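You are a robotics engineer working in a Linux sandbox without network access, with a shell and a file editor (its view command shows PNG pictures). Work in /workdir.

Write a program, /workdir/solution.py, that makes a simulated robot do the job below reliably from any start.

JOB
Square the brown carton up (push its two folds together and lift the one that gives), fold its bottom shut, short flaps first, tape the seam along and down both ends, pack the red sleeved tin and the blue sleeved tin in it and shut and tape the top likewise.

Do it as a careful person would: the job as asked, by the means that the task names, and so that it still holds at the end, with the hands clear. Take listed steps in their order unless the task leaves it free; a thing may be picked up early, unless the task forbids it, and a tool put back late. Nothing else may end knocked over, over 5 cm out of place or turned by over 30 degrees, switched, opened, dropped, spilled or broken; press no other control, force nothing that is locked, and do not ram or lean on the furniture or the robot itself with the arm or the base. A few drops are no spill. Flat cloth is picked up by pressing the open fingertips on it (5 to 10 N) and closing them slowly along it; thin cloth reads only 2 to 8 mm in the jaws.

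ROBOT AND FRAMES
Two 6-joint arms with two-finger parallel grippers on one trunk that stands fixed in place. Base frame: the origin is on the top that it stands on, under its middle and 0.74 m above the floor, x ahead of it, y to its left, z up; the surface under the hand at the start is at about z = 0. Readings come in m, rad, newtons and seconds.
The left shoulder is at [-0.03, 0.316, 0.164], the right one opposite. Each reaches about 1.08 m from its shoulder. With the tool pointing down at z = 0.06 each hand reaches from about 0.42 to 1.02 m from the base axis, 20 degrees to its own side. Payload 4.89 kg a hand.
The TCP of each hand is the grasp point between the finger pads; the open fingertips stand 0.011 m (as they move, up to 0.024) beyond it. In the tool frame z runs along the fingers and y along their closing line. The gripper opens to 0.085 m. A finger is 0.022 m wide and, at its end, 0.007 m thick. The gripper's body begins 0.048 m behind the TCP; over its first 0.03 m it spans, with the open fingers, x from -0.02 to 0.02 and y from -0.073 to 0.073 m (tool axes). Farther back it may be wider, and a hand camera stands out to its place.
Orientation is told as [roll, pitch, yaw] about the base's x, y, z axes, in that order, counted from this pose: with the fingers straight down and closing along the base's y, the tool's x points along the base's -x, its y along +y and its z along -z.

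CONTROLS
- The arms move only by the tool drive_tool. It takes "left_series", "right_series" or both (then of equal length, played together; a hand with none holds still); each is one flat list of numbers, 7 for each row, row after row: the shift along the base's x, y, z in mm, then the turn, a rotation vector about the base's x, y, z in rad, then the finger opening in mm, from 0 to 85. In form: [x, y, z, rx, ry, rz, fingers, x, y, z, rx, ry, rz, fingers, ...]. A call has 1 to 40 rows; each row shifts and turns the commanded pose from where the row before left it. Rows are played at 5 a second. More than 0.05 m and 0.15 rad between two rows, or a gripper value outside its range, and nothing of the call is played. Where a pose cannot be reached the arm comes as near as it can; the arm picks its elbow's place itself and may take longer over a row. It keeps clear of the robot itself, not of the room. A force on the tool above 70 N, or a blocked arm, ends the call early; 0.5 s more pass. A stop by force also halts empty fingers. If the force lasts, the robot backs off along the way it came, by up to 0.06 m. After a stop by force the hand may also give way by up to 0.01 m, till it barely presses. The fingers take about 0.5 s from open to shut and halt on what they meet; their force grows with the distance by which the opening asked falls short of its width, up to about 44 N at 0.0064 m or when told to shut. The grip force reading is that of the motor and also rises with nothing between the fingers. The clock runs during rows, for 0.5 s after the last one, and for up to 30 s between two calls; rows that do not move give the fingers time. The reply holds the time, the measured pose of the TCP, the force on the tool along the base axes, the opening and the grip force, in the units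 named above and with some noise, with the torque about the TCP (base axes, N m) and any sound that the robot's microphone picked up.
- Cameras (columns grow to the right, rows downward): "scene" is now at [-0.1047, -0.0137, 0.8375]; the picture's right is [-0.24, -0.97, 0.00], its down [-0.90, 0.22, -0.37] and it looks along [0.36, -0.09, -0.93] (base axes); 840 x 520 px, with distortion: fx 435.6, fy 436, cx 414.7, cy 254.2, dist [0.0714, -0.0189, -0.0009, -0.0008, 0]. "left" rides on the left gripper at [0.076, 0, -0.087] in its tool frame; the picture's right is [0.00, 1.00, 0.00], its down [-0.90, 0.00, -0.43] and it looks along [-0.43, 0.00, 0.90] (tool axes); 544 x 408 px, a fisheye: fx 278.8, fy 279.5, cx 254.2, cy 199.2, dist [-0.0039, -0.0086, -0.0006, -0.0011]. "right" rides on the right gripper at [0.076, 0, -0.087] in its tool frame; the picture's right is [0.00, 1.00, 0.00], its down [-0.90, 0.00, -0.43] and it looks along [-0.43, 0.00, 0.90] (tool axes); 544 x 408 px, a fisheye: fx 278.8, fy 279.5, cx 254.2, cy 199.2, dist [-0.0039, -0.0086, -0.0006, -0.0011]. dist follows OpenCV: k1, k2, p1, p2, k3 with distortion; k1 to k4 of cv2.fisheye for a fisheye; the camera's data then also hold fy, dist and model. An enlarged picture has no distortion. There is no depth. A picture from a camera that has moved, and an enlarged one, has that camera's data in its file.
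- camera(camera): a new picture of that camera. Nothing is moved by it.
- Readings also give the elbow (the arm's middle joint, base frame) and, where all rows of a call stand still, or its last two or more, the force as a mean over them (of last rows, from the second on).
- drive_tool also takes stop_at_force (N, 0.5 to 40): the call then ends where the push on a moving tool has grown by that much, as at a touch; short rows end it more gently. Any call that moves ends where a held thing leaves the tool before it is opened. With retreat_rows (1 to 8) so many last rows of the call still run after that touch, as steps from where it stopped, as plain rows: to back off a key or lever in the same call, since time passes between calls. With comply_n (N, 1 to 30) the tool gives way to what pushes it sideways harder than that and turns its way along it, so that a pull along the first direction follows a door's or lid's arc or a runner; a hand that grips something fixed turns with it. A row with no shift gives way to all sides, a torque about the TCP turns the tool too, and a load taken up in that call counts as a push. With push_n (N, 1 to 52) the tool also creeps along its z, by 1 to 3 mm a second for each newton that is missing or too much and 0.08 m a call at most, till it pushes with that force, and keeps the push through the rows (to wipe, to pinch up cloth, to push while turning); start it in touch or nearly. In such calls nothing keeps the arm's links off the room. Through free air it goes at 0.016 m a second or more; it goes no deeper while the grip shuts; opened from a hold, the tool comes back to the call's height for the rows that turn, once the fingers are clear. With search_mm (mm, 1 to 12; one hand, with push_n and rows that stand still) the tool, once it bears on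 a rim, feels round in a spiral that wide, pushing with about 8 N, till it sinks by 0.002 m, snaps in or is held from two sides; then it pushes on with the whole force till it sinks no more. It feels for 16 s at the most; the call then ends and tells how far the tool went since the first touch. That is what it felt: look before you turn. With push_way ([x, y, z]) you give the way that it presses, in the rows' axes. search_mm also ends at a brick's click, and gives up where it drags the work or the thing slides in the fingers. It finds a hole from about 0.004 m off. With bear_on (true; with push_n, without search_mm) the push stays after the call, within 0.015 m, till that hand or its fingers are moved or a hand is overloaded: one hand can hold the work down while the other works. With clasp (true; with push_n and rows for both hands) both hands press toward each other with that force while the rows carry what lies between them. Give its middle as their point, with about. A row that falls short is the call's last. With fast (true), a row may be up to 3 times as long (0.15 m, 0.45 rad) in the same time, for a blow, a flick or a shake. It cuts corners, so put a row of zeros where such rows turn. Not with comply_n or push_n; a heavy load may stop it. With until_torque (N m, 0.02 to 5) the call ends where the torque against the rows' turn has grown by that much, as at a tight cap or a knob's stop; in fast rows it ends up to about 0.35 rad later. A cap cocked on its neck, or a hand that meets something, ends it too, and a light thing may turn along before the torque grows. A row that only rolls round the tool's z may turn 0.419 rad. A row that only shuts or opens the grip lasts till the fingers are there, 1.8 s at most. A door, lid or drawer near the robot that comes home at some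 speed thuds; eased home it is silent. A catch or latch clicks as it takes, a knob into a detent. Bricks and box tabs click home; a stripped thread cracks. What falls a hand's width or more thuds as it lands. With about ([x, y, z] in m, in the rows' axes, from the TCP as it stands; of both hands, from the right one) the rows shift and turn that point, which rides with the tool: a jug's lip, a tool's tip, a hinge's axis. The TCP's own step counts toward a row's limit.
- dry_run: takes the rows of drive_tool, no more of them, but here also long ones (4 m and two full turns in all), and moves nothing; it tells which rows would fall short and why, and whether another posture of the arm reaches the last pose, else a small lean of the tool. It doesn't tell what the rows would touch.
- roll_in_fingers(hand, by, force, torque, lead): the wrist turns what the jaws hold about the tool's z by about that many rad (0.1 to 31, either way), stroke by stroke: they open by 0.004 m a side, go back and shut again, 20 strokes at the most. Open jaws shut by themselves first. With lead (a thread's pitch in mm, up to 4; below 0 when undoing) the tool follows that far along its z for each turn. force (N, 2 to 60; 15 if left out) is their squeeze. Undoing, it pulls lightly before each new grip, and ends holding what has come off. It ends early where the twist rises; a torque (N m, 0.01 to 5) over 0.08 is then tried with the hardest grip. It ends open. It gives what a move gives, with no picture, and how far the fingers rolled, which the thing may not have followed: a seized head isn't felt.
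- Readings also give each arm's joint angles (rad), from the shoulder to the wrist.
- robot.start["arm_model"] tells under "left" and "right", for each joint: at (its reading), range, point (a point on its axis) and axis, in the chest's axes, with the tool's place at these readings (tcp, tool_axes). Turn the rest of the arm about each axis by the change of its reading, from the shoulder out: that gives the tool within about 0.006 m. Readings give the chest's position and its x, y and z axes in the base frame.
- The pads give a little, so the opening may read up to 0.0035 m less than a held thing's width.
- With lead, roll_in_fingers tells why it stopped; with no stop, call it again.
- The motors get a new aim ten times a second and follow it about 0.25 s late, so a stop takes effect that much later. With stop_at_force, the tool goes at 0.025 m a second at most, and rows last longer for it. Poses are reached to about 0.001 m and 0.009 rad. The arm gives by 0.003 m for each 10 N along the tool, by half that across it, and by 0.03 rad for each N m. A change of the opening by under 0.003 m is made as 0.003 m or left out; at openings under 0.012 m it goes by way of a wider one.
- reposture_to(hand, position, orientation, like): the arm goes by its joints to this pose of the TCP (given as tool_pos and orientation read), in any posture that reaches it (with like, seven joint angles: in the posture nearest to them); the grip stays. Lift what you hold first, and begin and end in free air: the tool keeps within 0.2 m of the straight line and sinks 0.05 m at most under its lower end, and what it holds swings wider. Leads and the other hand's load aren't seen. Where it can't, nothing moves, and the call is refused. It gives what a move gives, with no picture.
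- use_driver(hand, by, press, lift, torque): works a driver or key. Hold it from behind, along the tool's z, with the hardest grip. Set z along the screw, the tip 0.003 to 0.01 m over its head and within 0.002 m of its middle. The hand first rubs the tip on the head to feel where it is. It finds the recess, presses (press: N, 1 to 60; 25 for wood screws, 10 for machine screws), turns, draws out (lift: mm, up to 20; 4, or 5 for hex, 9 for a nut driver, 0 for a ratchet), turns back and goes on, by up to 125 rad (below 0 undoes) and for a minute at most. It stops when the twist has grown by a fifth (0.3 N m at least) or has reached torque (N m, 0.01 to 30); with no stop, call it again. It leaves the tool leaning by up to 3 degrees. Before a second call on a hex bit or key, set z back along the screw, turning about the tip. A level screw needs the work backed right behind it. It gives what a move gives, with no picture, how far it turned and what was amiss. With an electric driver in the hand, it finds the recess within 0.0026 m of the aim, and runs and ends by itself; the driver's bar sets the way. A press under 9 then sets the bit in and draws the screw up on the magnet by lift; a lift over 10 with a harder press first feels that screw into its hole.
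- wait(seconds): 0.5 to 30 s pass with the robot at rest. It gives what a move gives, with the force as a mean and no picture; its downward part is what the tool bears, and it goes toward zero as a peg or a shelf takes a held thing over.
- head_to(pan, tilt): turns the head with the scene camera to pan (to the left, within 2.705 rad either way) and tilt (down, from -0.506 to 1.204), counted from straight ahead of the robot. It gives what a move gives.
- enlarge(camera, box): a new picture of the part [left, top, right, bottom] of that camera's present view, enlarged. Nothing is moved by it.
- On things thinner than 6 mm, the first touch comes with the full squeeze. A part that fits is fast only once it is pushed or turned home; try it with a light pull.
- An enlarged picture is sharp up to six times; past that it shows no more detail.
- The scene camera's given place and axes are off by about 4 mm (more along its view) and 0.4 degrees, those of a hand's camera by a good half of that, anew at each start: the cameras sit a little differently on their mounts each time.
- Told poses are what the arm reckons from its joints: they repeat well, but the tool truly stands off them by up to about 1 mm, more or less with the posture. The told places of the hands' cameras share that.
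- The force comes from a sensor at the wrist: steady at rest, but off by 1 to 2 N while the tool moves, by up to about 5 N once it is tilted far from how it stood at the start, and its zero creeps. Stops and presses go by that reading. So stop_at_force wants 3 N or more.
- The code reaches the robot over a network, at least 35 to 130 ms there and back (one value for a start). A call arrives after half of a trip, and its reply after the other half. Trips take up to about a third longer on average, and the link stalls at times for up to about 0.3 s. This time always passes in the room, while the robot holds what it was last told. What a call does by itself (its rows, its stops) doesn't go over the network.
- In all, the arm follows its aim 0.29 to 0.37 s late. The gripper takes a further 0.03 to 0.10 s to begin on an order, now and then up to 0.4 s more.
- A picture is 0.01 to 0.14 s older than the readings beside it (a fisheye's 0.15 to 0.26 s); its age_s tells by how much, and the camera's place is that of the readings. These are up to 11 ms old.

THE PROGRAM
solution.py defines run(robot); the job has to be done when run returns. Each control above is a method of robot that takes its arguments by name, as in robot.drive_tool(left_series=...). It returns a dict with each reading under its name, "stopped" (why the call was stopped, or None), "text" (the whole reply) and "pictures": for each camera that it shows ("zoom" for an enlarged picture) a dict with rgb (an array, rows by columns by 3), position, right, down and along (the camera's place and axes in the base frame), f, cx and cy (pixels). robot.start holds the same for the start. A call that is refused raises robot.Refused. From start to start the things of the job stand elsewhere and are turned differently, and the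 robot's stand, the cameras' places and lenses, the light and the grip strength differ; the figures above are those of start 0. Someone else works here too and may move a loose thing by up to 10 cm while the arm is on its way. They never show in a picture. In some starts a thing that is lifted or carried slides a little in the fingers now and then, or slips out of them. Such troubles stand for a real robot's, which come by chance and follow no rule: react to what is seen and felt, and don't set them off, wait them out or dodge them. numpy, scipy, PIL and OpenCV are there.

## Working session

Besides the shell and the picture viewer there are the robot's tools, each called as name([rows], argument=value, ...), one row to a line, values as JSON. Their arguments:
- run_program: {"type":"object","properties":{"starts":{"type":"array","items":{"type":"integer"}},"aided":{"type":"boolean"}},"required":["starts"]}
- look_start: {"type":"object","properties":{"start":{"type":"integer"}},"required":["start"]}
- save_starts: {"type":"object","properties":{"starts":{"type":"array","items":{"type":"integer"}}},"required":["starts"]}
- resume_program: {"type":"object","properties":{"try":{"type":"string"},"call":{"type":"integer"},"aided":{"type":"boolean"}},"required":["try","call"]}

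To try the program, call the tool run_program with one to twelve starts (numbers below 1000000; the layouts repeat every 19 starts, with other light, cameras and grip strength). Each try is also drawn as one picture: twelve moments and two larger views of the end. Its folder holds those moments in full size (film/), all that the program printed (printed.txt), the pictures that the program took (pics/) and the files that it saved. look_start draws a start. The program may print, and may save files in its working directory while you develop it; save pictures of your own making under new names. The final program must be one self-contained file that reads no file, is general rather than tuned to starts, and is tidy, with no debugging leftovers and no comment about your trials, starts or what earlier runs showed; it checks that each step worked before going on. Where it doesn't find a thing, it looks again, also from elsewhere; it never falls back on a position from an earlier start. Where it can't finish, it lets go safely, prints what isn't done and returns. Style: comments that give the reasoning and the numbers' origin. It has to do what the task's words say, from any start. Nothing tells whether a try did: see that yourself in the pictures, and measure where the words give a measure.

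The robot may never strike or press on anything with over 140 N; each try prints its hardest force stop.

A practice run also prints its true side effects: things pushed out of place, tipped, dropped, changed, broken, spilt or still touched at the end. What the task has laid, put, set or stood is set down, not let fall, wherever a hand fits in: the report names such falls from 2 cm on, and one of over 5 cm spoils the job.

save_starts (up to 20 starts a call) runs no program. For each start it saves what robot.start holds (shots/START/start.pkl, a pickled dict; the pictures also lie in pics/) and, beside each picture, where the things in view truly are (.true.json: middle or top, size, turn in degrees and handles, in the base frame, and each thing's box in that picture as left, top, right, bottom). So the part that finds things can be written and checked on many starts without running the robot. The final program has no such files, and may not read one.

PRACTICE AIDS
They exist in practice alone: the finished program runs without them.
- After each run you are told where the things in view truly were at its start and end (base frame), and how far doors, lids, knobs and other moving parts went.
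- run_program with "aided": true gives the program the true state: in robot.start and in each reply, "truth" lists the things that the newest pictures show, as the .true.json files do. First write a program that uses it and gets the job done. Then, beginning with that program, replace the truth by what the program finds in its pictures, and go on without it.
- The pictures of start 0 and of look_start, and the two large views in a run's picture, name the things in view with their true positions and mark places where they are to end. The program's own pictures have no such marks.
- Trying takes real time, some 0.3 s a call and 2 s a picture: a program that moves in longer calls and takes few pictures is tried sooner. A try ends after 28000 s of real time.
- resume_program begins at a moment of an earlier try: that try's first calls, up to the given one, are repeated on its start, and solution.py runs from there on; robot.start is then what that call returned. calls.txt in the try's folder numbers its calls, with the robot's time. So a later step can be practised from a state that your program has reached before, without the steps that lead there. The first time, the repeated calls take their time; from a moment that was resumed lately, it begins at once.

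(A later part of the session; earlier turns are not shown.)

```bash
cd /workdir; cat dev/see.py; python - <<'E'
import sys; sys.path.insert(0,'/workdir/dev')
from see import *
a=S.Arm('right')
for q in([-0.812,-0.415,2.765,2.131,0.904,1.229],[-0.794, -0.384, 2.779, 2.19, 0.899, 1.25]):
    _,A,B=a.shape(np.array(q),0.05)
    own=S.segment_distance(A[S.PAIR_A],B[S.PAIR_A],A[S.PAIR_B],B[S.PAIR_B])-S.RADII[S.PAIR_A]-S.RADII[S.PAIR_B]-S.PAIR_GAP
    k=own.argmin(); print(own[k],S.PAIR_A[k],S.PAIR_B[k])
E
python - <<'E'
from PIL import Image
import numpy as np
a=Image.open('/workdir/runs/051_start16/pics/381_zoom.png'); b=Image.open('/workdir/runs/051_start16/pics/384_left.png'); print(a.size,b.size)
W=Image.new('RGB',(a.width+b.width,max(a.height,b.height))); W.paste(a,(0,0)); W.paste(Image.fromarray(np.clip(np.array(b)*1.8,0,255).astype('u1')),(a.width,0)); W.save('/workdir/v/a.png')
E
```

```text
# helpers for perception tests
import sys,glob,json,time,re,pickle
sys.path.insert(0,'/workdir/dev')
import numpy as np, cv2, xlib, lay
src=''.join(open('/workdir/src/'+f).read() for f in('a_geo.py','b_arm.py','c_things.py','d_see.py','e_job.py'))
S=type(sys)('S'); open('/tmp/SRC.py','w').write(src); exec(compile(src,'/tmp/SRC.py','exec'),S.__dict__)
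np.set_printoptions(precision=3,suppress=True,linewidth=200)
def truth(r):
    T={}
    for l in open(r+'/truth.jsonl'):
        for t in json.loads(l)['truth']: T[t['name']]=t
    return T
def hiding(ql=None,qr=None):
    b=[S.Arm(h).body(np.array(q) if q is not None else S.FOLDED_BACK,0.085,S.NO_LOAD)[0] for h,q in(('left',ql),('right',qr))]
    return S.robot_balls(b)
def overlay(pic,rgb,outline,frame,col=(0,255,0)):
    for look,(pts,out) in outline.groups:
        for u in pic.project(S.apply(frame,pts.reshape(-1,3))): cv2.circle(rgb,(int(round(u[0]*4)),int(round(u[1]*4))),3,col,-1,cv2.LINE_AA,2)
def shots(r):
    """(log entry, picture data) for each picture of a dev run"""
    L=[json.loads(l) for l in open(r+'/truth.jsonl')]; F=[f for f in sorted(glob.glob(r+'/pics/*.png')) if '/000_' not in f]
    F=F[-len(L):]; return [(l,xlib.loadpic(f),f) for l,f in zip(L,F)]
class FakeCell:
    def __init__(s,l,D):
        s.arms=s.left,s.right=S.Arm('left'),S.Arm('right')
        for a,q,w in zip(s.arms,l['q'],l['w']): a.joints=np.array(q); a.width=w; a.tool=a.shape(a.joints)[0]
        s.robot=s; s.D=D
    def camera(s,camera): return {'pictures':{camera:s.D}}
    def wait(s,t): pass
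    def other(s,a): return s.right if a is s.left else s.left
def picture_of(l,D):
    c=FakeCell(l,D); e=S.Eyes(c); e.mount=np.array(l['corr'])
    return e.scene_picture(D) if l['cam'] in('scene','zoom') else e.hand_picture(getattr(c,l['cam']))
def mm(f): p=S.table_place(f); return '(%.0f %.0f %.1f)'%(p[0]*1000,p[1]*1000,p[2])
def true_place(l,name):
    n,d={'carton':('brown carton',0),'gun':('red tape gun',0),'red tin':('red sleeved tin',90),'blue tin':('blue sleeved tin',90)}[name]
    return next((S.on_table(*t['centre'][:2],t['yaw']+d) for t in l['truth'] or () if t['name']==n),None)
def sheet(ims,cols,W,path='/workdir/v/a.png'):
    ims=[cv2.resize(i,(W,int(W*i.shape[0]/i.shape[1])),interpolation=cv2.INTER_AREA) for i in ims]; H=max(i.shape[0] for i in ims)
    ims=[cv2.copyMakeBorder(i,0,H-i.shape[0],0,0,0) for i in ims]; ims+=[ims[0]*0]*(-len(ims)%cols)
    cv2.imwrite(path,np.vstack([np.hstack(ims[i:i+cols]) for i in range(0,len(ims),cols)])[...,::-1])
0.0064787273729683195 5 0
0.0014802853055819534 5 0
(840, 519) (544, 408)
```

View /workdir/v/a.png

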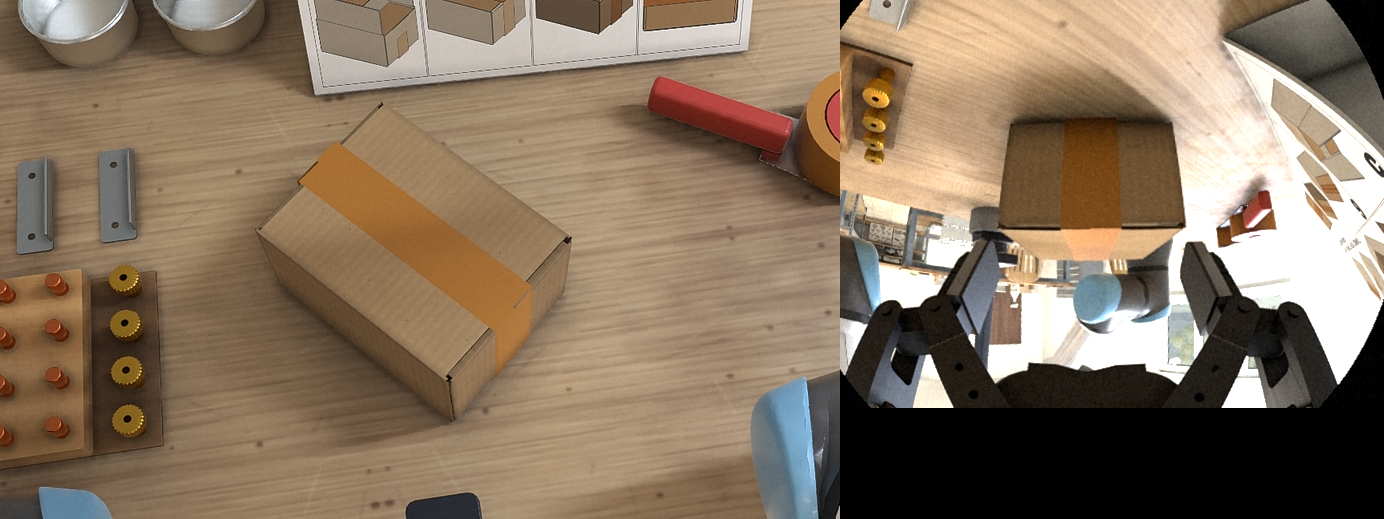

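```bash
cd /workdir
python - <<'E'
p='/workdir/src/b_arm.py'; s=open(p).read()
s=s.replace("(a, b, 0.036 if a < LINKS","(a, b, 0.038 if a < LINKS")
s=s.replace('''        # The gaps between own parts already hold the controller's margin, so 0 there is as good as 1 cm.
        room = np.minimum(np.minimum(own + 0.01, limits), (post.min(-1) - radii).min(-1))''','''        # The arm's own shape is known better than the room's, so a third of the room will do there.
        room = np.minimum(np.minimum(3 * own, limits), (post.min(-1) - radii).min(-1))''')
s=s.replace('''                arm.aim = poses[min(first + 40, len(poses) - 1)]
                if reply["stopped"] or f"{arm.side} hand out of reach" in reply["text"]:
                    arm.aim = arm.tool   # after either, the controller goes on from where the tool is
                if apart(arm.aim, arm.tool)[0] > 0.02:
                    raise Trouble(f"the {arm.side} arm fell short")
''','''                arm.aim = poses[min(first + 40, len(poses) - 1)]
                short, cut_off = apart(arm.aim, arm.tool)[0], f"{arm.side} hand out of reach" in reply["text"]
                if reply["stopped"] or cut_off:
                    arm.aim = arm.tool   # after either, the controller goes on from where the tool is
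                if short > (0.004 if cut_off else 0.02) and not reply["stopped"]:
                    raise Trouble(f"the {arm.side} arm fell short")
''')
open(p,'w').write(s)
p='/workdir/src/e_job.py'; s=open(p).read()
s=s.replace("LEG = 0.058 ","LEG = 0.05  ").replace("top - LEG - 0.006","top - LEG - 0.002").replace("(LEG + 0.006, 0.035, 0.006)","(LEG + 0.002, 0.03, 0.006)").replace("(0.012, 0.035, LEG)","(0.012, 0.03, LEG)")
open(p,'w').write(s)
E
cat dev/draw.py dev/lay.py; time W=330 dev/kall.sh
```

```text
# top-down drawing of a job's beliefs
import cv2, numpy as np
def draw(S,job,extra=(),s=0.0025):
    c=job.cell; xs=np.arange(0.75,-0.15,-s); ys=np.arange(0.6,-0.95,-s)
    XX,YY=np.meshgrid(xs,ys,indexing='ij'); P=np.stack([XX,YY,0*XX+0.004,0*XX],-1)
    r=c.room_at(P,skip=list(c.blocks)); im=np.full(XX.shape+(3,),255,np.uint8); im[r<=0]=(150,150,150)
    def px(p): return np.stack([(0.6-p[...,1])/s,(0.75-p[...,0])/s],-1).astype(np.int32)
    def blk(f,h,col,w=1):
        pts=S.apply(f,np.array([[a,b,c_] for a in(-1,1) for b in(-1,1) for c_ in(-1,1)])*h); cv2.polylines(im,[cv2.convexHull(px(pts))],True,col,w)
    for n,bs in c.blocks.items():
        for f,h in bs: blk(f,h,(0,0,220) if 'red' in n else (220,0,0) if 'blue' in n else (0,0,0),2)
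    for f,h,col in extra: blk(f,np.array(h),col)
    for p in((0,0,0),(0.06,0.42,0),(0.06,-0.42,0)): cv2.circle(im,tuple(map(int,px(np.array(p,float)))),int(0.06/s),(90,90,90),1)
    return im
# true layouts for offline checks
import json,glob,sys
sys.path.insert(0,'/workdir/dev'); from xlib import *
DY={0:.05,1:.3,2:-.4,3:.15,4:0,5:0,6:-.05,7:0,8:0,9:.2,10:.3,11:0,12:.1,13:.05,14:.05,15:.1,16:.15,17:.1,18:.1}
def box(x0,x1,y0,y1,h): return T([(x0+x1)/2,(y0+y1)/2,0]),np.array([(x1-x0)/2,(y1-y0)/2,h])
def leaf(x,y,yaw):
    R=rot(Z,rad(yaw+90)); f=np.array([x,y,0])-R@[0.0965,0,0]; R2=R@rot(Y,rad(27))
    return T(f+R2@[0.02,0,0.1485],R2),np.array([0.02,0.21,0.1485])
def layout(k):
    dy=DY[k]; dx=-0.05 if k in(0,6,13,14) else 0; th={}
    for f in glob.glob(f'/workdir/shots/{k}/pics/*.true.json'):
        for t in json.load(open(f))['things']:
            if 'centre' in t and 'yaw' in t and not(t['name']=='leaflet' and t['centre'][1]>dy): th[t['name']]=(*t['centre'][:2],t['yaw'])
    extra={1:{'red tape gun':(0.229,-0.25,-18)},2:{'brown carton':(0.16,-0.64,-44),'leaflet':(0.59,-0.70,-90)},6:{'brown carton':(0.1,-0.24,-7)},
      8:{'red tape gun':(0.25,-0.62,10)},9:{'red tape gun':(0.33,-0.43,15)},10:{'red tape gun':(0.27,-0.33,0)},12:{'red tape gun':(0.25,-0.5,0)},15:{'red tape gun':(0.25,-0.52,0)},16:{'red tape gun':(0.25,-0.47,0)}}
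    for n,v in extra.get(k,{}).items(): th.setdefault(n,v)
    B={'leaf':leaf(*th['leaflet']),'leaf2':leaf(0.6+dx,dy+0.45,-90),'wall':(T([0.82+dx,0,0.5]),np.array([0.1,2,1])),'nuts':box(0.17+dx,0.35+dx,dy+0.075,dy+0.23,0.047),
       'handles':box(0.37+dx,0.475+dx,dy+0.092,dy+0.2,0.02),'blocks':box(0.22+dx,0.49+dx,dy+0.25,dy+0.9,0.06),'pies':box(0.565+dx,0.67+dx,dy-0.045,dy+0.18,0.045),'pie':box(0.57+dx,0.67+dx,dy-0.75,dy-0.65,0.045)}
    return dy,dx,th,B
0 OK sim 711 s 252 calls cpu 21  W[0.3,-0.02,45.0] S[0.26,-0.14,-80.0,0] gun[0.3,-0.54,-120.0] b25 tins[[0.47,0.12,90.0],[0.06,0.13,135.0]] 
1 OK sim 710 s 250 calls cpu 30  W[0.29,-0.0,45.0] S[0.3,0.14,-100.0,0.08] gun[0.38,-0.38,-120.0] b33 tins[[0.11,0.22,90.0],[0.45,0.31,0.0]] [('turn the box over', ['roll', 'play'], (-0.003, 'links-table', 'left')), ('turn the box over', ['roll', 'play'], (-0.003, 'links-table', 'left'))]
3 OK sim 718 s 250 calls cpu 27  W[0.29,-0.0,45.0] S[0.29,-0.04,-80.0,0] gun[0.34,-0.44,-120.0] b33 tins[[0.17,0.14,0.0],[0.43,0.13,135.0]] 
4 FAIL plan: Trouble('no room to tape the box') [('choose_sites', 1044), ('taping_site', 795), ('best', 730)] sim 7 s 3 calls cpu 5  
5 OK sim 731 s 250 calls cpu 23  W[0.32,-0.06,35.0] S[0.25,-0.1,-80.0,0.08] gun[0.34,-0.48,-120.0] b25 tins[[0.1,0.11,0.0],[0.5,0.01,135.0]] 
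6 FAIL plan: Trouble('no room to tape the box') [('choose_sites', 1044), ('taping_site', 795), ('best', 730)] sim 7 s 3 calls cpu 1  
7 FAIL plan: Trouble('no room to tape the box') [('choose_sites', 1044), ('taping_site', 795), ('best', 730)] sim 6 s 3 calls cpu 6  
8 OK sim 710 s 250 calls cpu 22  W[0.32,-0.06,35.0] S[0.25,-0.16,-70.0,0] gun[0.34,-0.36,-150.0] b25 tins[[0.11,0.09,90.0],[0.5,0.01,135.0]] 
9 OK sim 724 s 251 calls cpu 33  W[0.29,-0.0,45.0] S[0.32,-0.02,-90.0,0] gun[0.34,-0.4,-120.0] b33 tins[[0.16,0.15,45.0],[0.41,0.18,0.0]] 
10 OK sim 698 s 241 calls cpu 25  W[0.29,-0.0,45.0] S[0.33,0.08,-100.0,0.08] gun[0.4,-0.34,-120.0] b33 tins[[0.15,0.24,-45.0],[0.4,0.3,30.0]] [('turn the box over', ['roll', 'play'], (-0.003, 'links-table', 'left')), ('turn the box over', ['roll', 'play'], (-0.003, 'links-table', 'left'))]
11 FAIL put the gun back: Trouble('the right arm has no room to work on the gun') [('return_gun', 1197), ('carry', 1036), ('carrying', 739), ('choose', 404)] sim 690 s 240 calls cpu 23  W[0.32,-0.06,35.0] S[0.26,-0.18,-70.0,0] gun[0.38,-0.46,-135.0] b25 tins[[0.14,0.0,45.0],[0.5,0.01,135.0]] 
12 FAIL plan: Trouble('no room to tape the box') [('choose_sites', 1044), ('taping_site', 795), ('best', 730)] sim 6 s 3 calls cpu 14  
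13 OK sim 707 s 253 calls cpu 24  W[0.3,-0.02,45.0] S[0.19,-0.08,-70.0,0] gun[0.3,-0.54,-105.0] b25 tins[[0.05,0.13,135.0],[0.48,0.11,90.0]] 
14 FAIL square the carton: Trouble('the arms have no room to work on the carton together') [('square', 1089), ('choose_pair', 420)] sim 59 s 28 calls cpu 16  W[0.3,-0.02,45.0] S[0.25,-0.2,-80.0,-0.08] gun[0.3,-0.54,-105.0] b25 tins[[0.05,0.13,135.0],[0.48,0.11,90.0]] 
15 OK sim 716 s 250 calls cpu 26  W[0.29,-0.0,45.0] S[0.26,-0.08,-70.0,0] gun[0.38,-0.52,-120.0] b33 tins[[0.16,0.12,135.0],[0.43,0.11,135.0]] 
16 FAIL put the gun back: Trouble('the right arm has no room to work on the gun') [('return_gun', 1197), ('carry', 1036), ('carrying', 739), ('choose', 404)] sim 698 s 240 calls cpu 27  W[0.29,-0.0,45.0] S[0.29,-0.04,-80.0,0] gun[0.38,-0.38,-120.0] b33 tins[[0.17,0.14,0.0],[0.43,0.13,135.0]] 
17 FAIL turn the box over: Trouble('the arms have no room to roll the box') [('turn_over', 1129), ('rolling', 879)] sim 397 s 142 calls cpu 21  W[0.29,-0.0,45.0] S[0.26,-0.08,-80.0,0] gun[0.38,-0.48,-105.0] b33 tins[[0.15,0.11,0.0],[0.44,0.1,135.0]] 
18 FAIL turn the box over: Trouble('the arms have no room to roll the box') [('turn_over', 1129), ('rolling', 879)] sim 412 s 144 calls cpu 24  W[0.3,-0.0,45.0] S[0.21,-0.04,-70.0,0.04] gun[0.34,-0.42,-90.0] b18 tins[[0.1,0.14,0.0],[0.51,-0.01,45.0]] 
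real	3m12.768s
user	5m17.301s
sys	0m53.992s
```

```bash
cd /workdir; python - <<'E'
import sys; sys.path.insert(0,'/workdir/dev')
from see import *
ims=[]
for k in(4,6,7,12,14,2):
    im=cv2.imread('/workdir/shots/%d/pics/000_scene.png'%k)[...,::-1].copy(); cv2.putText(im,str(k),(10,40),0,1.2,(255,255,0),3); ims.append(im)
sheet(ims,2,760)
ims=[cv2.imread('/tmp/km%d.png'%k)[...,::-1] for k in(4,6,7,12,14,18)]
sheet(ims,3,500,'/workdir/v/b.png')
E
```

```text
(no output)
```

View /workdir/v/a.png

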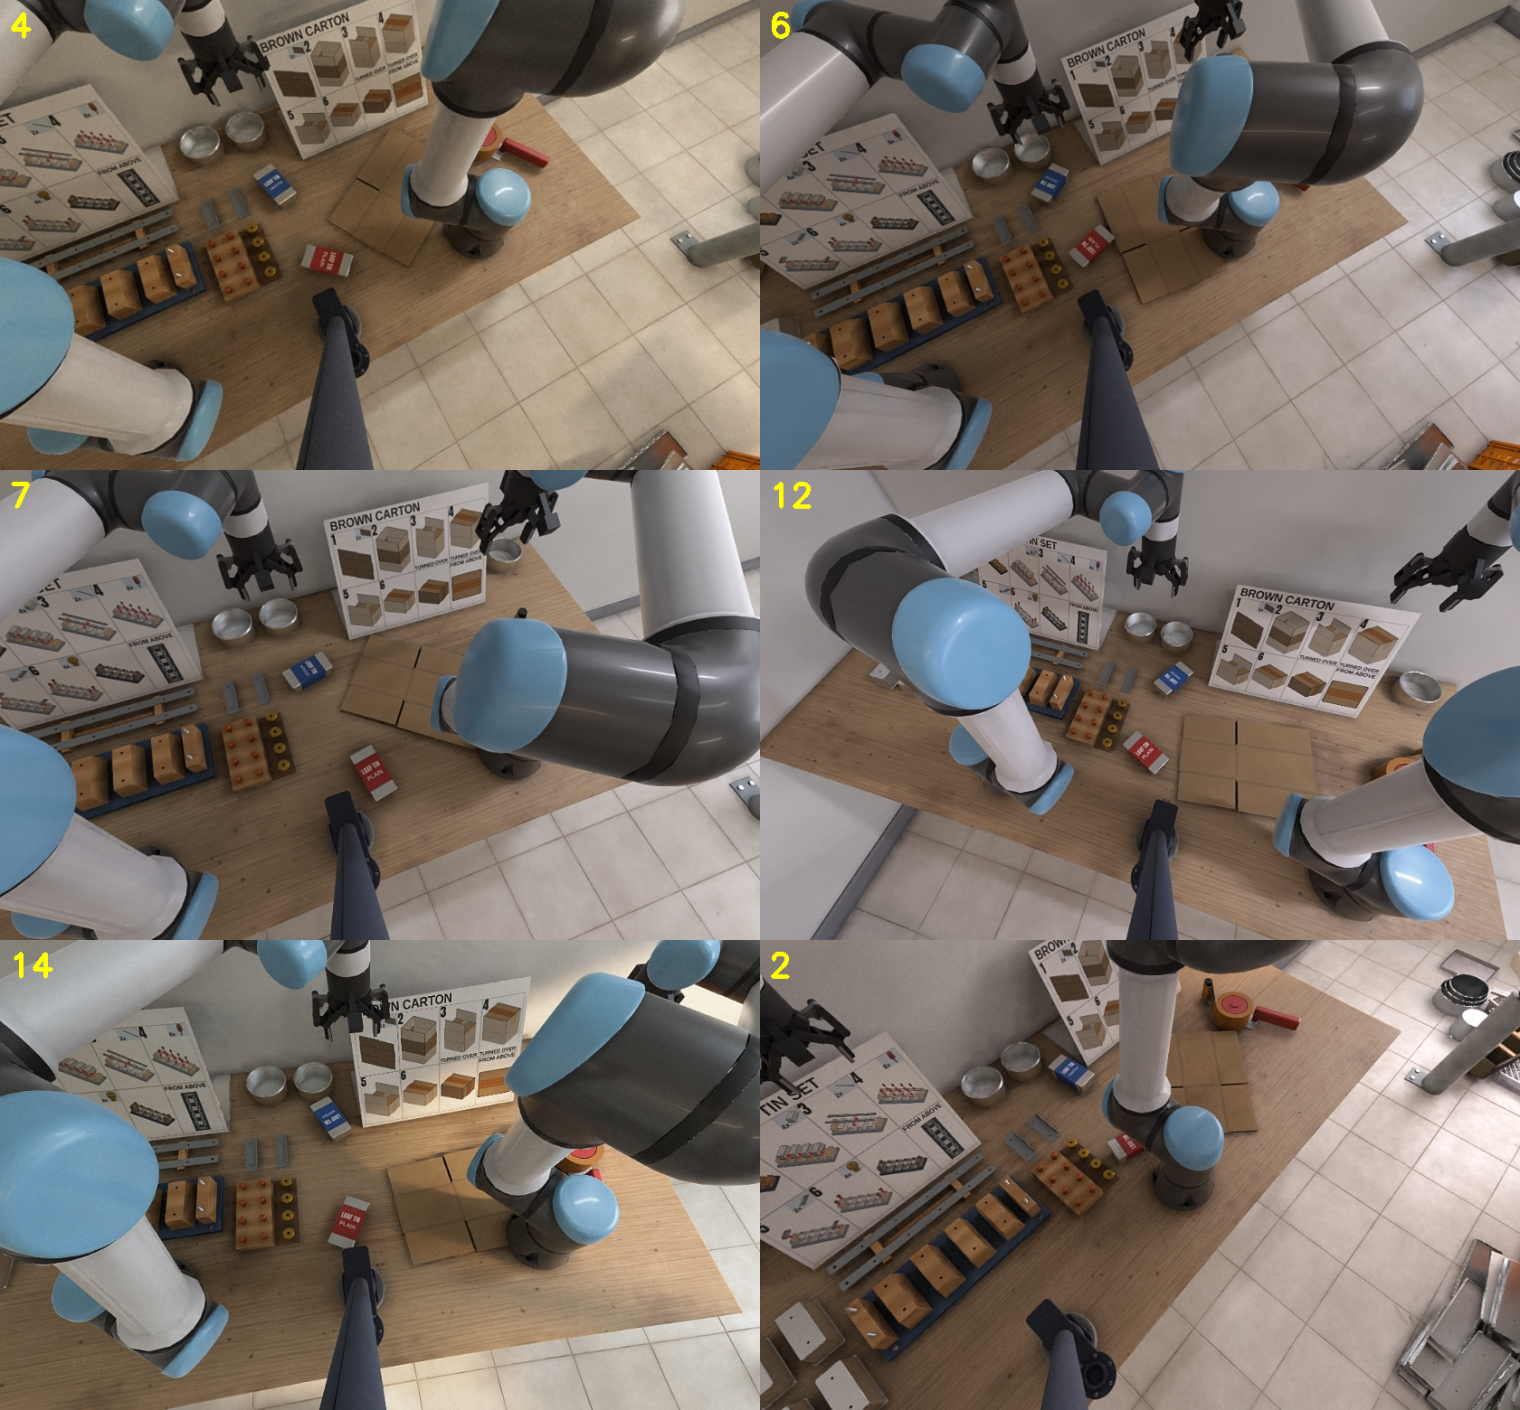

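View /workdir/v/b.png

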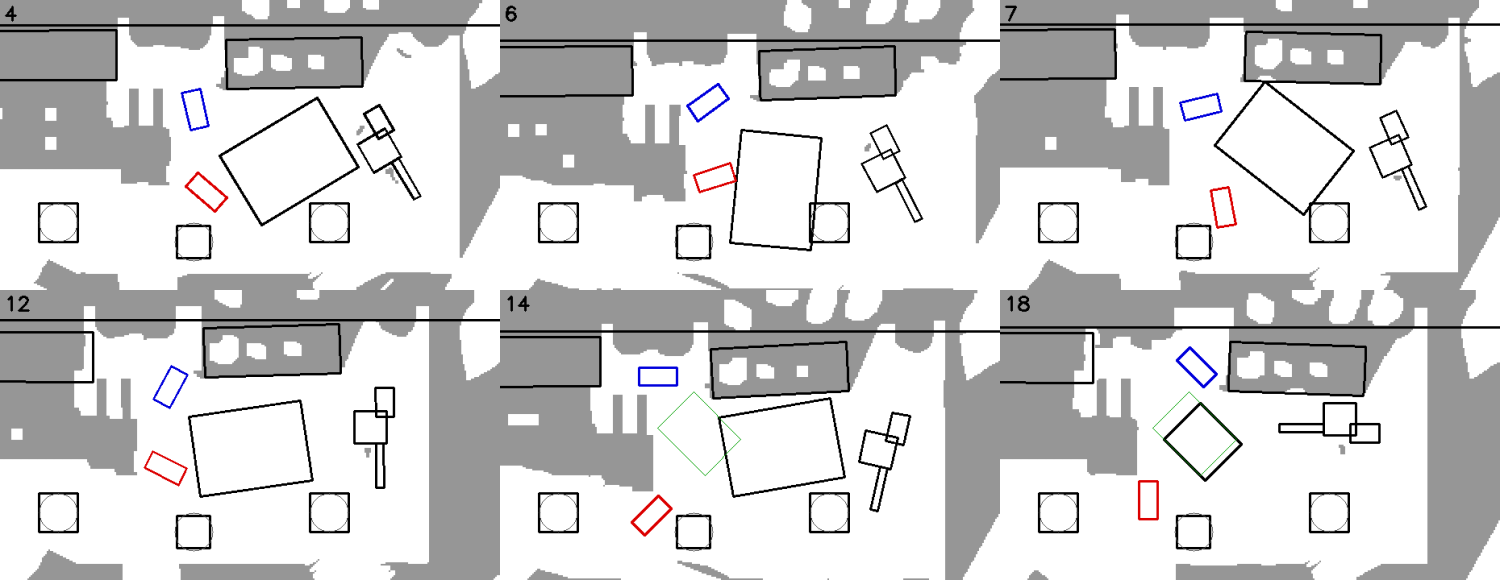

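```bash
cd /workdir; cat > /tmp/d1.py <<'E'
import sys; sys.path.insert(0,'/tmp')
from k1 import *
def tr(f):
    try: return '%3.0f'%(1000*f())
    except S.Trouble as e: return '  '+('L' if 'left' in str(e) else 'R')
for k in map(int,sys.argv[1:]):
    c,places=cell_for(k); P=S.Planner(c); gun=places['gun']; c.blocks['gun']=S.blocks_of('gun',gun)
    print(k,'gun',mm(gun),'home grips',np.round(1000*c.rate(c.right,[S.Move(S.reaching(gun,g)) for g in S.FETCH_GRIPS],0.05,work='gun')))
    sites=[S.on_table(*s) for s in product(S.sweep(0.2,0.38,0.03),S.sweep(-0.24,0.0,0.03),(25,35,45,55,70))]
    free=P.floor_room(sites,S.footprint(-0.125,0.125,S.OUTER[1]))
    n=0
    for site,f in zip(sites,free):
        if f<0.012: continue
        ud,up=S.Box(site@S.pose(0*Z,S.turn(X,180))),S.Box(site,(-1,))
        for gi,g in enumerate(S.TAPING_GRIPS[:1]):
            o=[tr(lambda: S.least_room(*P.taping(b,g))) for b in(ud,up)]
            if o[0][-1] not in 'LR' or o[1][-1] not in 'LR': print('  ',mm(site),'free %.0f'%(f*1000),o,tr(lambda: P.gun_spot(ud,g,gun).room) if o[0][-1] not in 'LR' and o[1][-1] not in 'LR' else '')
E
OMP_NUM_THREADS=1 python /tmp/d1.py 4 6 12 | cut -c1-100
```

```text
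4 gun (259 -601 30.3) home grips [ -9.  -9.  -4.  -4. -14. -14. -32. -20.]
   (260 -180 55.0) free 78 ['  5', '  L'] 
   (260 -150 55.0) free 75 ['  4', '  L'] 
   (260 -90 25.0) free 43 ['  6', '  L'] 
   (260 -60 25.0) free 15 [' 10', ' 10']   R
   (290 -210 45.0) free 41 ['  3', '  L'] 
   (290 -180 35.0) free 38 ['  4', '  L'] 
   (290 -180 45.0) free 40 [' 13', '  L'] 
   (290 -180 55.0) free 48 [' 10', '  L'] 
   (290 -150 45.0) free 40 ['  2', '  L'] 
   (290 -150 55.0) free 49 [' 21', '  3']   R
   (290 -120 55.0) free 45 ['  4', '  L'] 
   (290 -120 70.0) free 50 ['  1', '  L'] 
   (290 -90 25.0) free 38 [' 14', '  L'] 
   (290 -90 35.0) free 35 ['  5', '  L'] 
   (290 -60 25.0) free 25 ['  9', '  9']   R
   (320 -240 45.0) free 12 ['  6', '  R'] 
   (320 -180 55.0) free 18 ['  5', '  8']   R
   (320 -150 55.0) free 20 [' 18', ' 22']   R
   (320 -120 55.0) free 29 [' 22', ' 18']   R
   (320 -90 45.0) free 25 ['  9', '  L'] 
   (320 -90 55.0) free 15 [' 12', '  1']   R
   (320 -90 70.0) free 20 ['  4', '  L'] 
   (320 -60 25.0) free 14 ['  9', '  9']   R
   (320 -60 35.0) free 21 [' 20', ' 20']   R
   (350 -120 70.0) free 29 ['  R', '  3'] 
   (350 -90 55.0) free 21 [' 30', ' 26']   R
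   (350 -90 70.0) free 20 ['  R', '  9'] 
   (350 -60 45.0) free 15 [' 36', ' 28']   R
6 gun (195 -613 26.8) home grips [  1.   1.  -0.  -0. -13.   5. -33.  -6.]
   (260 -180 55.0) free 60 ['  5', '  L'] 
   (260 -150 55.0) free 30 ['  4', '  L'] 
   (260 -90 25.0) free 15 ['  6', '  L'] 
   (290 -210 45.0) free 14 ['  3', '  L'] 
   (290 -180 45.0) free 34 [' 13', '  L'] 
   (290 -180 55.0) free 49 [' 10', '  L'] 
   (290 -150 45.0) free 43 ['  2', '  L'] 
   (290 -150 55.0) free 30 [' 21', '  3']   R
   (290 -90 25.0) free 15 [' 14', '  L'] 
   (320 -180 55.0) free 22 ['  5', '  8']   R
   (320 -150 35.0) free 21 [' 18', '  L'] 
   (320 -150 45.0) free 28 [' 21', ' 15']   R
   (320 -150 55.0) free 39 [' 18', ' 22']   R
   (320 -120 25.0) free 25 [' 13', '  L'] 
   (320 -120 35.0) free 35 [' 18', '  L'] 
   (320 -120 45.0) free 25 [' 12', '  0']   R
   (320 -120 55.0) free 20 [' 22', ' 18']   R
   (350 -150 55.0) free 18 [' 12', ' 23']   R
   (350 -120 35.0) free 25 [' 10', ' 10']   5
   (350 -120 45.0) free 22 [' 29', ' 27']   R
   (350 -120 55.0) free 20 [' 26', ' 28']   R
   (350 -120 70.0) free 21 ['  R', '  3'] 
   (380 -120 45.0) free 14 [' 15', ' 15']   5
12 gun (290 -559 0.4) home grips [ -8.  -8.  -3.  -3. -13. -13. -32. -16.]
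   (230 -60 25.0) free 33 ['  4', '  L'] 
   (230 -30 25.0) free 33 ['  5', '  L'] 
   (230 0 25.0) free 33 ['  6', '  6']   R
   (230 0 35.0) free 32 ['  4', '  L'] 
   (260 -180 55.0) free 84 ['  5', '  L'] 
   (260 -150 55.0) free 83 ['  4', '  L'] 
   (260 -90 25.0) free 67 ['  6', '  L'] 
   (260 -60 25.0) free 63 [' 10', ' 10']   R
   (260 -60 35.0) free 65 ['  1', '  L'] 
   (260 -30 25.0) free 63 ['  6', '  6']   R
   (260 -30 35.0) free 62 [' 10', '  6']   R
   (260 0 25.0) free 55 ['  6', '  6']   R
   (260 0 35.0) free 45 ['  5', '  5']   R
   (290 -210 45.0) free 49 ['  3', '  L'] 
   (290 -180 35.0) free 45 ['  4', '  L'] 
   (290 -180 45.0) free 48 [' 13', '  L'] 
   (290 -180 55.0) free 54 [' 10', '  L'] 
   (290 -150 45.0) free 47 ['  2', '  L'] 
   (290 -150 55.0) free 53 [' 21', '  3']   R
   (290 -120 55.0) free 52 ['  4', '  L'] 
   (290 -120 70.0) free 71 ['  1', '  L'] 
   (290 -90 25.0) free 44 [' 14', '  L'] 
   (290 -90 35.0) free 41 ['  5', '  L'] 
   (290 -60 25.0) free 43 ['  9', '  9']   R
   (290 -60 35.0) free 40 [' 19', '  1']   R
   (290 -30 25.0) free 42 ['  6', '  6']   R
   (290 -30 35.0) free 40 [' 11', ' 11']   R
   (290 -30 45.0) free 51 ['  6', '  L'] 
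   (290 0 25.0) free 45 ['  5', '  5']   R
   (290 0 35.0) free 45 ['  6', '  6']   R
   (290 0 45.0) free 35 ['  9', '  9']   R
   (320 -240 25.0) free 19 ['  5', '  L'] 
   (320 -240 35.0) free 18 ['  7', '  L'] 
   (320 -240 45.0) free 20 ['  6', '  R'] 
   (320 -210 25.0) free 18 [' 10', '  L'] 
   (320 -210 35.0) free 16 [' 17', '  L'] 
   (320 -210 45.0) free 19 [' 17', '  6']   R
   (320 -180 25.0) free 17 ['  2', '  L'] 
   (320 -180 35.0) free 15 [' 25', '  6']   R
   (320 -180 45.0) free 18 [' 21', ' 18']   R
   (320 -180 55.0) free 25 ['  5', '  8']   R
   (320 -150 25.0) free 16 ['  4', '  L'] 
   (320 -150 35.0) free 15 [' 18', '  L'] 
   (320 -150 45.0) free 17 [' 21', ' 15']   R
   (320 -150 55.0) free 24 [' 18', ' 22']   R
   (320 -120 25.0) free 15 [' 13', '  L'] 
   (320 -120 35.0) free 14 [' 18', '  L'] 
   (320 -120 45.0) free 16 [' 12', '  0']   R
   (320 -120 55.0) free 23 [' 22', ' 18']   R
   (320 -90 25.0) free 14 [' 15', ' 11']   R
   (320 -90 35.0) free 13 [' 26', '  7']   R
   (320 -90 45.0) free 15 ['  9', '  L'] 
   (320 -90 55.0) free 22 [' 12', '  1']   R
   (320 -90 70.0) free 49 ['  4', '  L'] 
   (320 -60 25.0) free 13 ['  9', '  9']   R
   (320 -60 45.0) free 15 [' 16', '  5']   R
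   (320 -60 55.0) free 29 ['  4', '  L'] 
   (320 -30 25.0) free 12 ['  6', '  6']   R
   (320 -30 45.0) free 25 [' 21', ' 21']   R
   (320 -30 55.0) free 46 ['  7', '  L'] 
   (320 0 25.0) free 15 ['  5', '  5']   R
   (320 0 35.0) free 21 ['  6', '  6']   R
   (320 0 45.0) free 35 [' 11', ' 11']   R
   (320 0 55.0) free 30 [' 17', ' 10']   R
   (350 -120 70.0) free 13 ['  R', '  3'] 
   (350 -90 70.0) free 20 ['  R', '  9'] 
   (350 -60 70.0) free 29 [' 13', '  L'] 
   (350 -30 55.0) free 21 [' 29', ' 20']   R
   (350 0 45.0) free 25 [' 14', ' 14']   R
   (350 0 55.0) free 30 [' 23', ' 23']   R
   (380 -30 70.0) free 14 ['  9', '  6']   R
   (380 0 70.0) free 21 [' 17', '  L'] 
```

```bash
cd /workdir; cat >> /tmp/k1.py <<'E'
NAMES='base shoulder upper elbow fore w1 w2 w3 links fingers cam block'.split()
def why(c,arm,poses,opening,load=S.NO_LOAD,work=None):
    q,ok=arm.solve(np.array(poses)); out=[]
    if not ok.all(): return 'unreach%d'%np.argmin(ok)
    _,A,B=arm.shape(q,opening)
    own=3*(S.segment_distance(A[:,S.PAIR_A],B[:,S.PAIR_A],A[:,S.PAIR_B],B[:,S.PAIR_B])-S.RADII[S.PAIR_A]-S.RADII[S.PAIR_B]-S.PAIR_GAP)
    i,k=np.unravel_index(own.argmin(),own.shape); out.append((own.min(),'%s-%s@%d'%(NAMES[S.PAIR_A[k]],NAMES[S.PAIR_B[k]],i)))
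    lim=np.minimum(q-S.JOINT_LOW,S.JOINT_HIGH-q)*0.2; i,k=np.unravel_index(lim.argmin(),lim.shape); out.append((lim.min(),'j%d@%d'%(k+1,i)))
    balls,_=arm.body(q,opening,load); part=np.concatenate([S.BALL_PART,np.full(len(load),S.FINGERS)])
    def add(r,n):
        r=np.where(part>1,r,9); i,k=np.unravel_index(r.argmin(),r.shape); out.append((r.min(),'%s-%s@%d'%(NAMES[part[k]] if k<len(S.BALL_PART) else 'load',n,i)))
    f=0.01*(part==S.FINGERS)
    add(c.room_at(balls,list(c.blocks))+f,'clutter'); add(np.where(f>0,9,balls[...,2]-balls[...,3]+0.01),'table')
    add((S.segment_distance(balls[...,None,:3],balls[...,None,:3],S.POST_FROM,S.POST_TO)-S.POST_RADII).min(-1)-balls[...,3],'post')
    for n,bs in c.blocks.items():
        for b in bs:
            d=S.block_distance(balls[...,:3],*b)-balls[...,3]
            add(np.where((part==S.LINKS)|(part==S.FINGERS),9,d+0.01) if n==work else d+f,n)
    if np.abs(np.diff(q,axis=0)).max(initial=0)>2.5: out.append((-1,'jump'))
    return ' '.join('%s:%.0f'%(n,r*1000) for r,n in sorted(out)[:2])
E
cat > /tmp/d2.py <<'E'
import sys; sys.path.insert(0,'/tmp')
from k1 import *
G=[(l,c_,a) for l,a in((0,-0.045),(15,-0.05),(22,-0.054),(30,-0.058),(40,-0.07),(50,-0.085)) for c_ in(1,-1)]
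for k in [0,1,3,4,5,6,7,8,9,10,11,12,13,14,15,16,17,18]:
    c,places=cell_for(k); gun=places['gun']; c.blocks['gun']=S.blocks_of('gun',gun)
    R=c.rate(c.right,[S.Move(S.reaching(gun,S.gun_grip(*g))) for g in G],0.05,work='gun')
    print(k,mm(gun),np.round(R*1000).astype(int))
    if R.max()<0.01: print('     ',[why(c,c.right,S.reaching(gun,S.gun_grip(*g)),0.05,work='gun') for g in G[::1]])
E
OMP_NUM_THREADS=1 python /tmp/d2.py
```

```text
0 (212 -599 -14.3) [-80 -80  23  23  26  32   9  27 -13  11 -33  -6]
1 (231 -252 -18.1) [-96 -96   4 -56  26 -52   9 -36 -13 -22 -32 -15]
3 (302 -509 -11.9) [-71 -71  34  34  26  39   9  27 -13  11 -33  -6]
4 (259 -601 30.3) [ -2  -2  -4  -4  -6  -6  -9  -9 -14 -14 -32 -20]
      ['fingers-clutter@1:-2 j3@1:31', 'fingers-clutter@1:-2 j3@1:31', 'links-clutter@1:-4 j3@1:34', 'links-clutter@1:-4 j3@1:34', 'links-clutter@1:-6 cam-gun@1:26', 'links-clutter@1:-6 j3@1:36', 'links-clutter@1:-9 cam-gun@1:9', 'links-clutter@1:-9 block-gun@1:27', 'links-clutter@1:-14 cam-gun@1:-13', 'links-clutter@1:-14 block-gun@1:11', 'cam-gun@1:-32 links-clutter@1:-18', 'cam-fore@0:-20 links-clutter@1:-18']
5 (233 -579 -6.1) [-79 -79  22  22  26  31   9  27 -13  11 -32  -6]
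6 (195 -613 26.8) [ 19  19   0   0  -3  -3   1   1 -13   5 -33  -6]
7 (238 -633 23.3) [ -1  -1  -4  -4  -6  -6  -9  -9 -14 -14 -33 -19]
      ['links-clutter@1:-1 j3@1:36', 'links-clutter@1:-1 j3@1:36', 'links-clutter@1:-4 j3@1:38', 'links-clutter@1:-4 j3@1:38', 'links-clutter@1:-6 cam-gun@1:26', 'links-clutter@1:-6 block-gun@1:39', 'links-clutter@1:-9 cam-gun@1:9', 'links-clutter@1:-9 block-gun@1:27', 'links-clutter@1:-14 cam-gun@1:-13', 'links-clutter@1:-14 block-gun@1:11', 'cam-gun@1:-33 links-clutter@1:-16', 'cam-fore@0:-19 links-clutter@1:-16']
8 (238 -622 30.6) [ 34  34  33  33  26  34   9  27 -13  11 -33  -6]
9 (373 -436 10.5) [ 30  30  39  47  26  39   9  27 -13  11 -33  -6]
10 (297 -319 -11.0) [-85 -85 -12  12 -13  39 -14  27 -14  11 -32  -6]
11 (211 -615 -5.5) [-29 -29  27  27  26  34   9  27 -13  11 -33 -19]
12 (290 -559 0.4) [ -4  -4  -3  -3  -5  -5  -8  -8 -13 -13 -32 -16]
      ['w1-base@1:-4 links-clutter@1:-1', 'w1-base@1:-4 links-clutter@1:-1', 'links-clutter@1:-3 j3@1:39', 'links-clutter@1:-3 j3@1:39', 'links-clutter@1:-5 cam-gun@1:26', 'links-clutter@1:-5 block-gun@1:39', 'links-clutter@1:-8 cam-gun@1:9', 'links-clutter@1:-8 block-gun@1:27', 'cam-gun@1:-13 links-clutter@1:-13', 'links-clutter@1:-13 block-gun@1:11', 'cam-gun@1:-32 links-clutter@1:-16', 'links-clutter@1:-16 block-gun@1:-6']
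13 (192 -589 -10.5) [-113 -113  -28  -28   19   19    9   27  -13   11  -32  -13]
14 (220 -575 -12.4) [-111 -111    1    1   26   26    9   27  -13   11  -33   -6]
15 (284 -560 5.2) [ -6  -6  36  36  26  39   9  27 -13  11 -32  -6]
16 (291 -491 29.5) [-44 -44  24  24  26  31   9  27 -13  11 -32 -19]
17 (287 -554 13.7) [  8   8  35  35  26  39   9  27 -13  11 -33 -12]
18 (248 -548 1.5) [-96 -96  13  13  26  28   9  27 -13  11 -32  -6]
```

```bash
cd /workdir; python - <<'E'
p='/workdir/src/d_see.py'; s=open(p).read()
s=s.replace('''    strange = ((np.abs(difference @ BLUE) > 0.25) | (difference @ RED > 0.25) | (sharp > 0.4)) & (seen > 0.95)
''','''    # The gun's handle, which is off the table, casts a sharp and reddish one, though.
    shaded = np.min([block_distance(MAP_POINTS, *block) for block in blocks_of("gun", places["gun"])], 0) < 0.06
    strange = ((np.abs(difference @ BLUE) > 0.25) | (difference @ RED > 0.25) | (sharp > 0.4)) & (seen > 0.95) & ~shaded
''')
open(p,'w').write(s)
p='/workdir/src/e_job.py'; s=open(p).read()
s=s.replace("((30, -0.058), (15, -0.05), (40, -0.07), (50, -0.085))","((22, -0.054), (30, -0.058), (12, -0.05), (40, -0.07))")
open(p,'w').write(s)
E
cat dev/surv.py; time OMP_NUM_THREADS=1 python dev/surv.py 2>&1 | tail -20
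```

```text
# run the real survey offline on saved pictures -> /workdir/dev/surv/K.pkl
import sys; sys.path.insert(0,'/workdir/dev')
from see import *
import os,kmock
os.makedirs('/workdir/dev/surv',exist_ok=True)
def survey(r):
    k=int(r.split('start')[-1])%19; rob=kmock.Rob(k); rob.step=''; D=xlib.loadpic(sorted(glob.glob(r+'/pics/00[56]_scene.png'))[0])
    rob.head_to=lambda **kw: None; rob.camera=lambda camera: {'pictures':{'scene':D}}
    job=S.Job(rob); job.survey(); return k,job
if __name__=='__main__':
  for r in sorted(glob.glob('/workdir/runs/035*'))+sorted(glob.glob('/workdir/runs/038*')):
    if int(r.split('start')[-1])%19==2 or (sys.argv[1:] and str(int(r.split('start')[-1])%19) not in sys.argv[1:]): continue
    t0=time.time(); k,job=survey(r); th=lay.layout(k)[2]; o=''
    for n,tn,d in(('red tin','red sleeved tin',90),('blue tin','blue sleeved tin',90),('carton','brown carton',0),('gun','red tape gun',0)):
        e=S.table_place(job.places[n])-np.array(th[tn])-[0,0,d]; o+=' | %s (%.1f %.1f %.1f)'%(n,e[0]*1000,e[1]*1000,S.wrapped(e[2],180 if d else 360))
    print(k,'%.1fs'%(time.time()-t0),o,len(job.cell.blocks['bench']),flush=True)
    pickle.dump((job.places,job.cell.blocks['bench'],job.cell.clutter),open('/workdir/dev/surv/%d.pkl'%k,'wb'))
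0 2.9s  | red tin (-0.6 -0.9 -0.4) | blue tin (-0.6 -0.7 -0.5) | carton (-2.9 0.1 1.3) | gun (2.4 -2.2 -1.3) 3
1 3.2s  | red tin (0.6 0.8 -1.2) | blue tin (-0.5 -0.4 0.5) | carton (-3.6 1.3 0.4) | gun (2.1 -1.2 -0.0) 3
3 3.2s  | red tin (-1.0 -0.0 1.1) | blue tin (-1.4 -0.3 -0.5) | carton (1.4 0.2 -0.5) | gun (1.4 -1.1 -1.0) 3
4 3.0s  | red tin (-1.5 -1.0 -0.2) | blue tin (-1.0 -2.4 -1.2) | carton (-1.1 0.6 -1.0) | gun (0.4 -0.4 0.2) 3
5 3.2s  | red tin (1.7 -0.3 -0.4) | blue tin (1.0 -1.8 -0.4) | carton (2.4 0.6 -0.9) | gun (3.4 -1.2 -1.0) 3
6 2.6s  | red tin (-2.2 -1.1 0.1) | blue tin (0.0 0.0 1.0) | carton (-15.2 -8.6 1.4) | gun (1.6 -2.0 0.8) 3
10 2.9s  | red tin (-0.4 1.0 0.7) | blue tin (-0.1 0.6 0.0) | carton (-1.9 1.4 0.6) | gun (26.9 11.7 -11.2) 3
11 3.0s  | red tin (-0.2 -0.8 0.3) | blue tin (1.5 1.4 1.6) | carton (1.6 0.0 -0.6) | gun (1.0 -1.2 -0.1) 3
12 2.7s  | red tin (-0.3 -0.3 -0.8) | blue tin (-0.6 -1.2 0.6) | carton (1.2 0.3 -0.8) | gun (36.0 -57.1 1.5) 3
13 2.6s  | red tin (-2.0 -0.8 -0.5) | blue tin (-0.4 -1.1 0.7) | carton (2.7 -0.2 -0.1) | gun (3.2 -4.0 -0.4) 3
14 2.7s  | red tin (-0.3 0.3 -0.6) | blue tin (-0.4 -1.0 -0.3) | carton (-3.5 -1.6 1.5) | gun (3.7 -1.6 -2.2) 3
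15 2.6s  | red tin (0.9 -0.6 0.2) | blue tin (-0.3 -1.1 -0.7) | carton (1.5 0.0 -0.2) | gun (33.7 -40.0 5.2) 3
16 2.8s  | red tin (0.4 -0.0 0.5) | blue tin (-0.1 0.4 -0.3) | carton (2.2 0.7 -0.1) | gun (40.4 -21.2 29.4) 3
17 2.8s  | red tin (0.2 0.4 -0.4) | blue tin (2.8 -0.5 0.1) | carton (-2.8 0.4 0.1) | gun (2.8 1.4 -1.4) 3
18 2.6s  | red tin (-3.5 -0.5 0.7) | blue tin (-3.1 -0.4 0.7) | carton (-2.2 1.1 -0.5) | gun (-0.5 0.7 -0.7) 3
7 2.7s  | red tin (0.3 -1.8 -0.5) | blue tin (1.6 -0.6 -1.2) | carton (3.7 -0.5 -0.0) | gun (1.9 1.0 -0.9) 3
8 2.5s  | red tin (0.9 -0.3 -1.8) | blue tin (-0.2 -0.7 0.7) | carton (-2.0 -0.4 1.1) | gun (-13.0 -2.3 20.5) 3
9 2.8s  | red tin (-0.4 -1.4 -0.9) | blue tin (-1.7 -0.3 0.6) | carton (1.0 1.5 -0.0) | gun (41.5 -6.2 -4.4) 3
real	0m51.402s
user	0m52.621s
sys	0m1.836s
```

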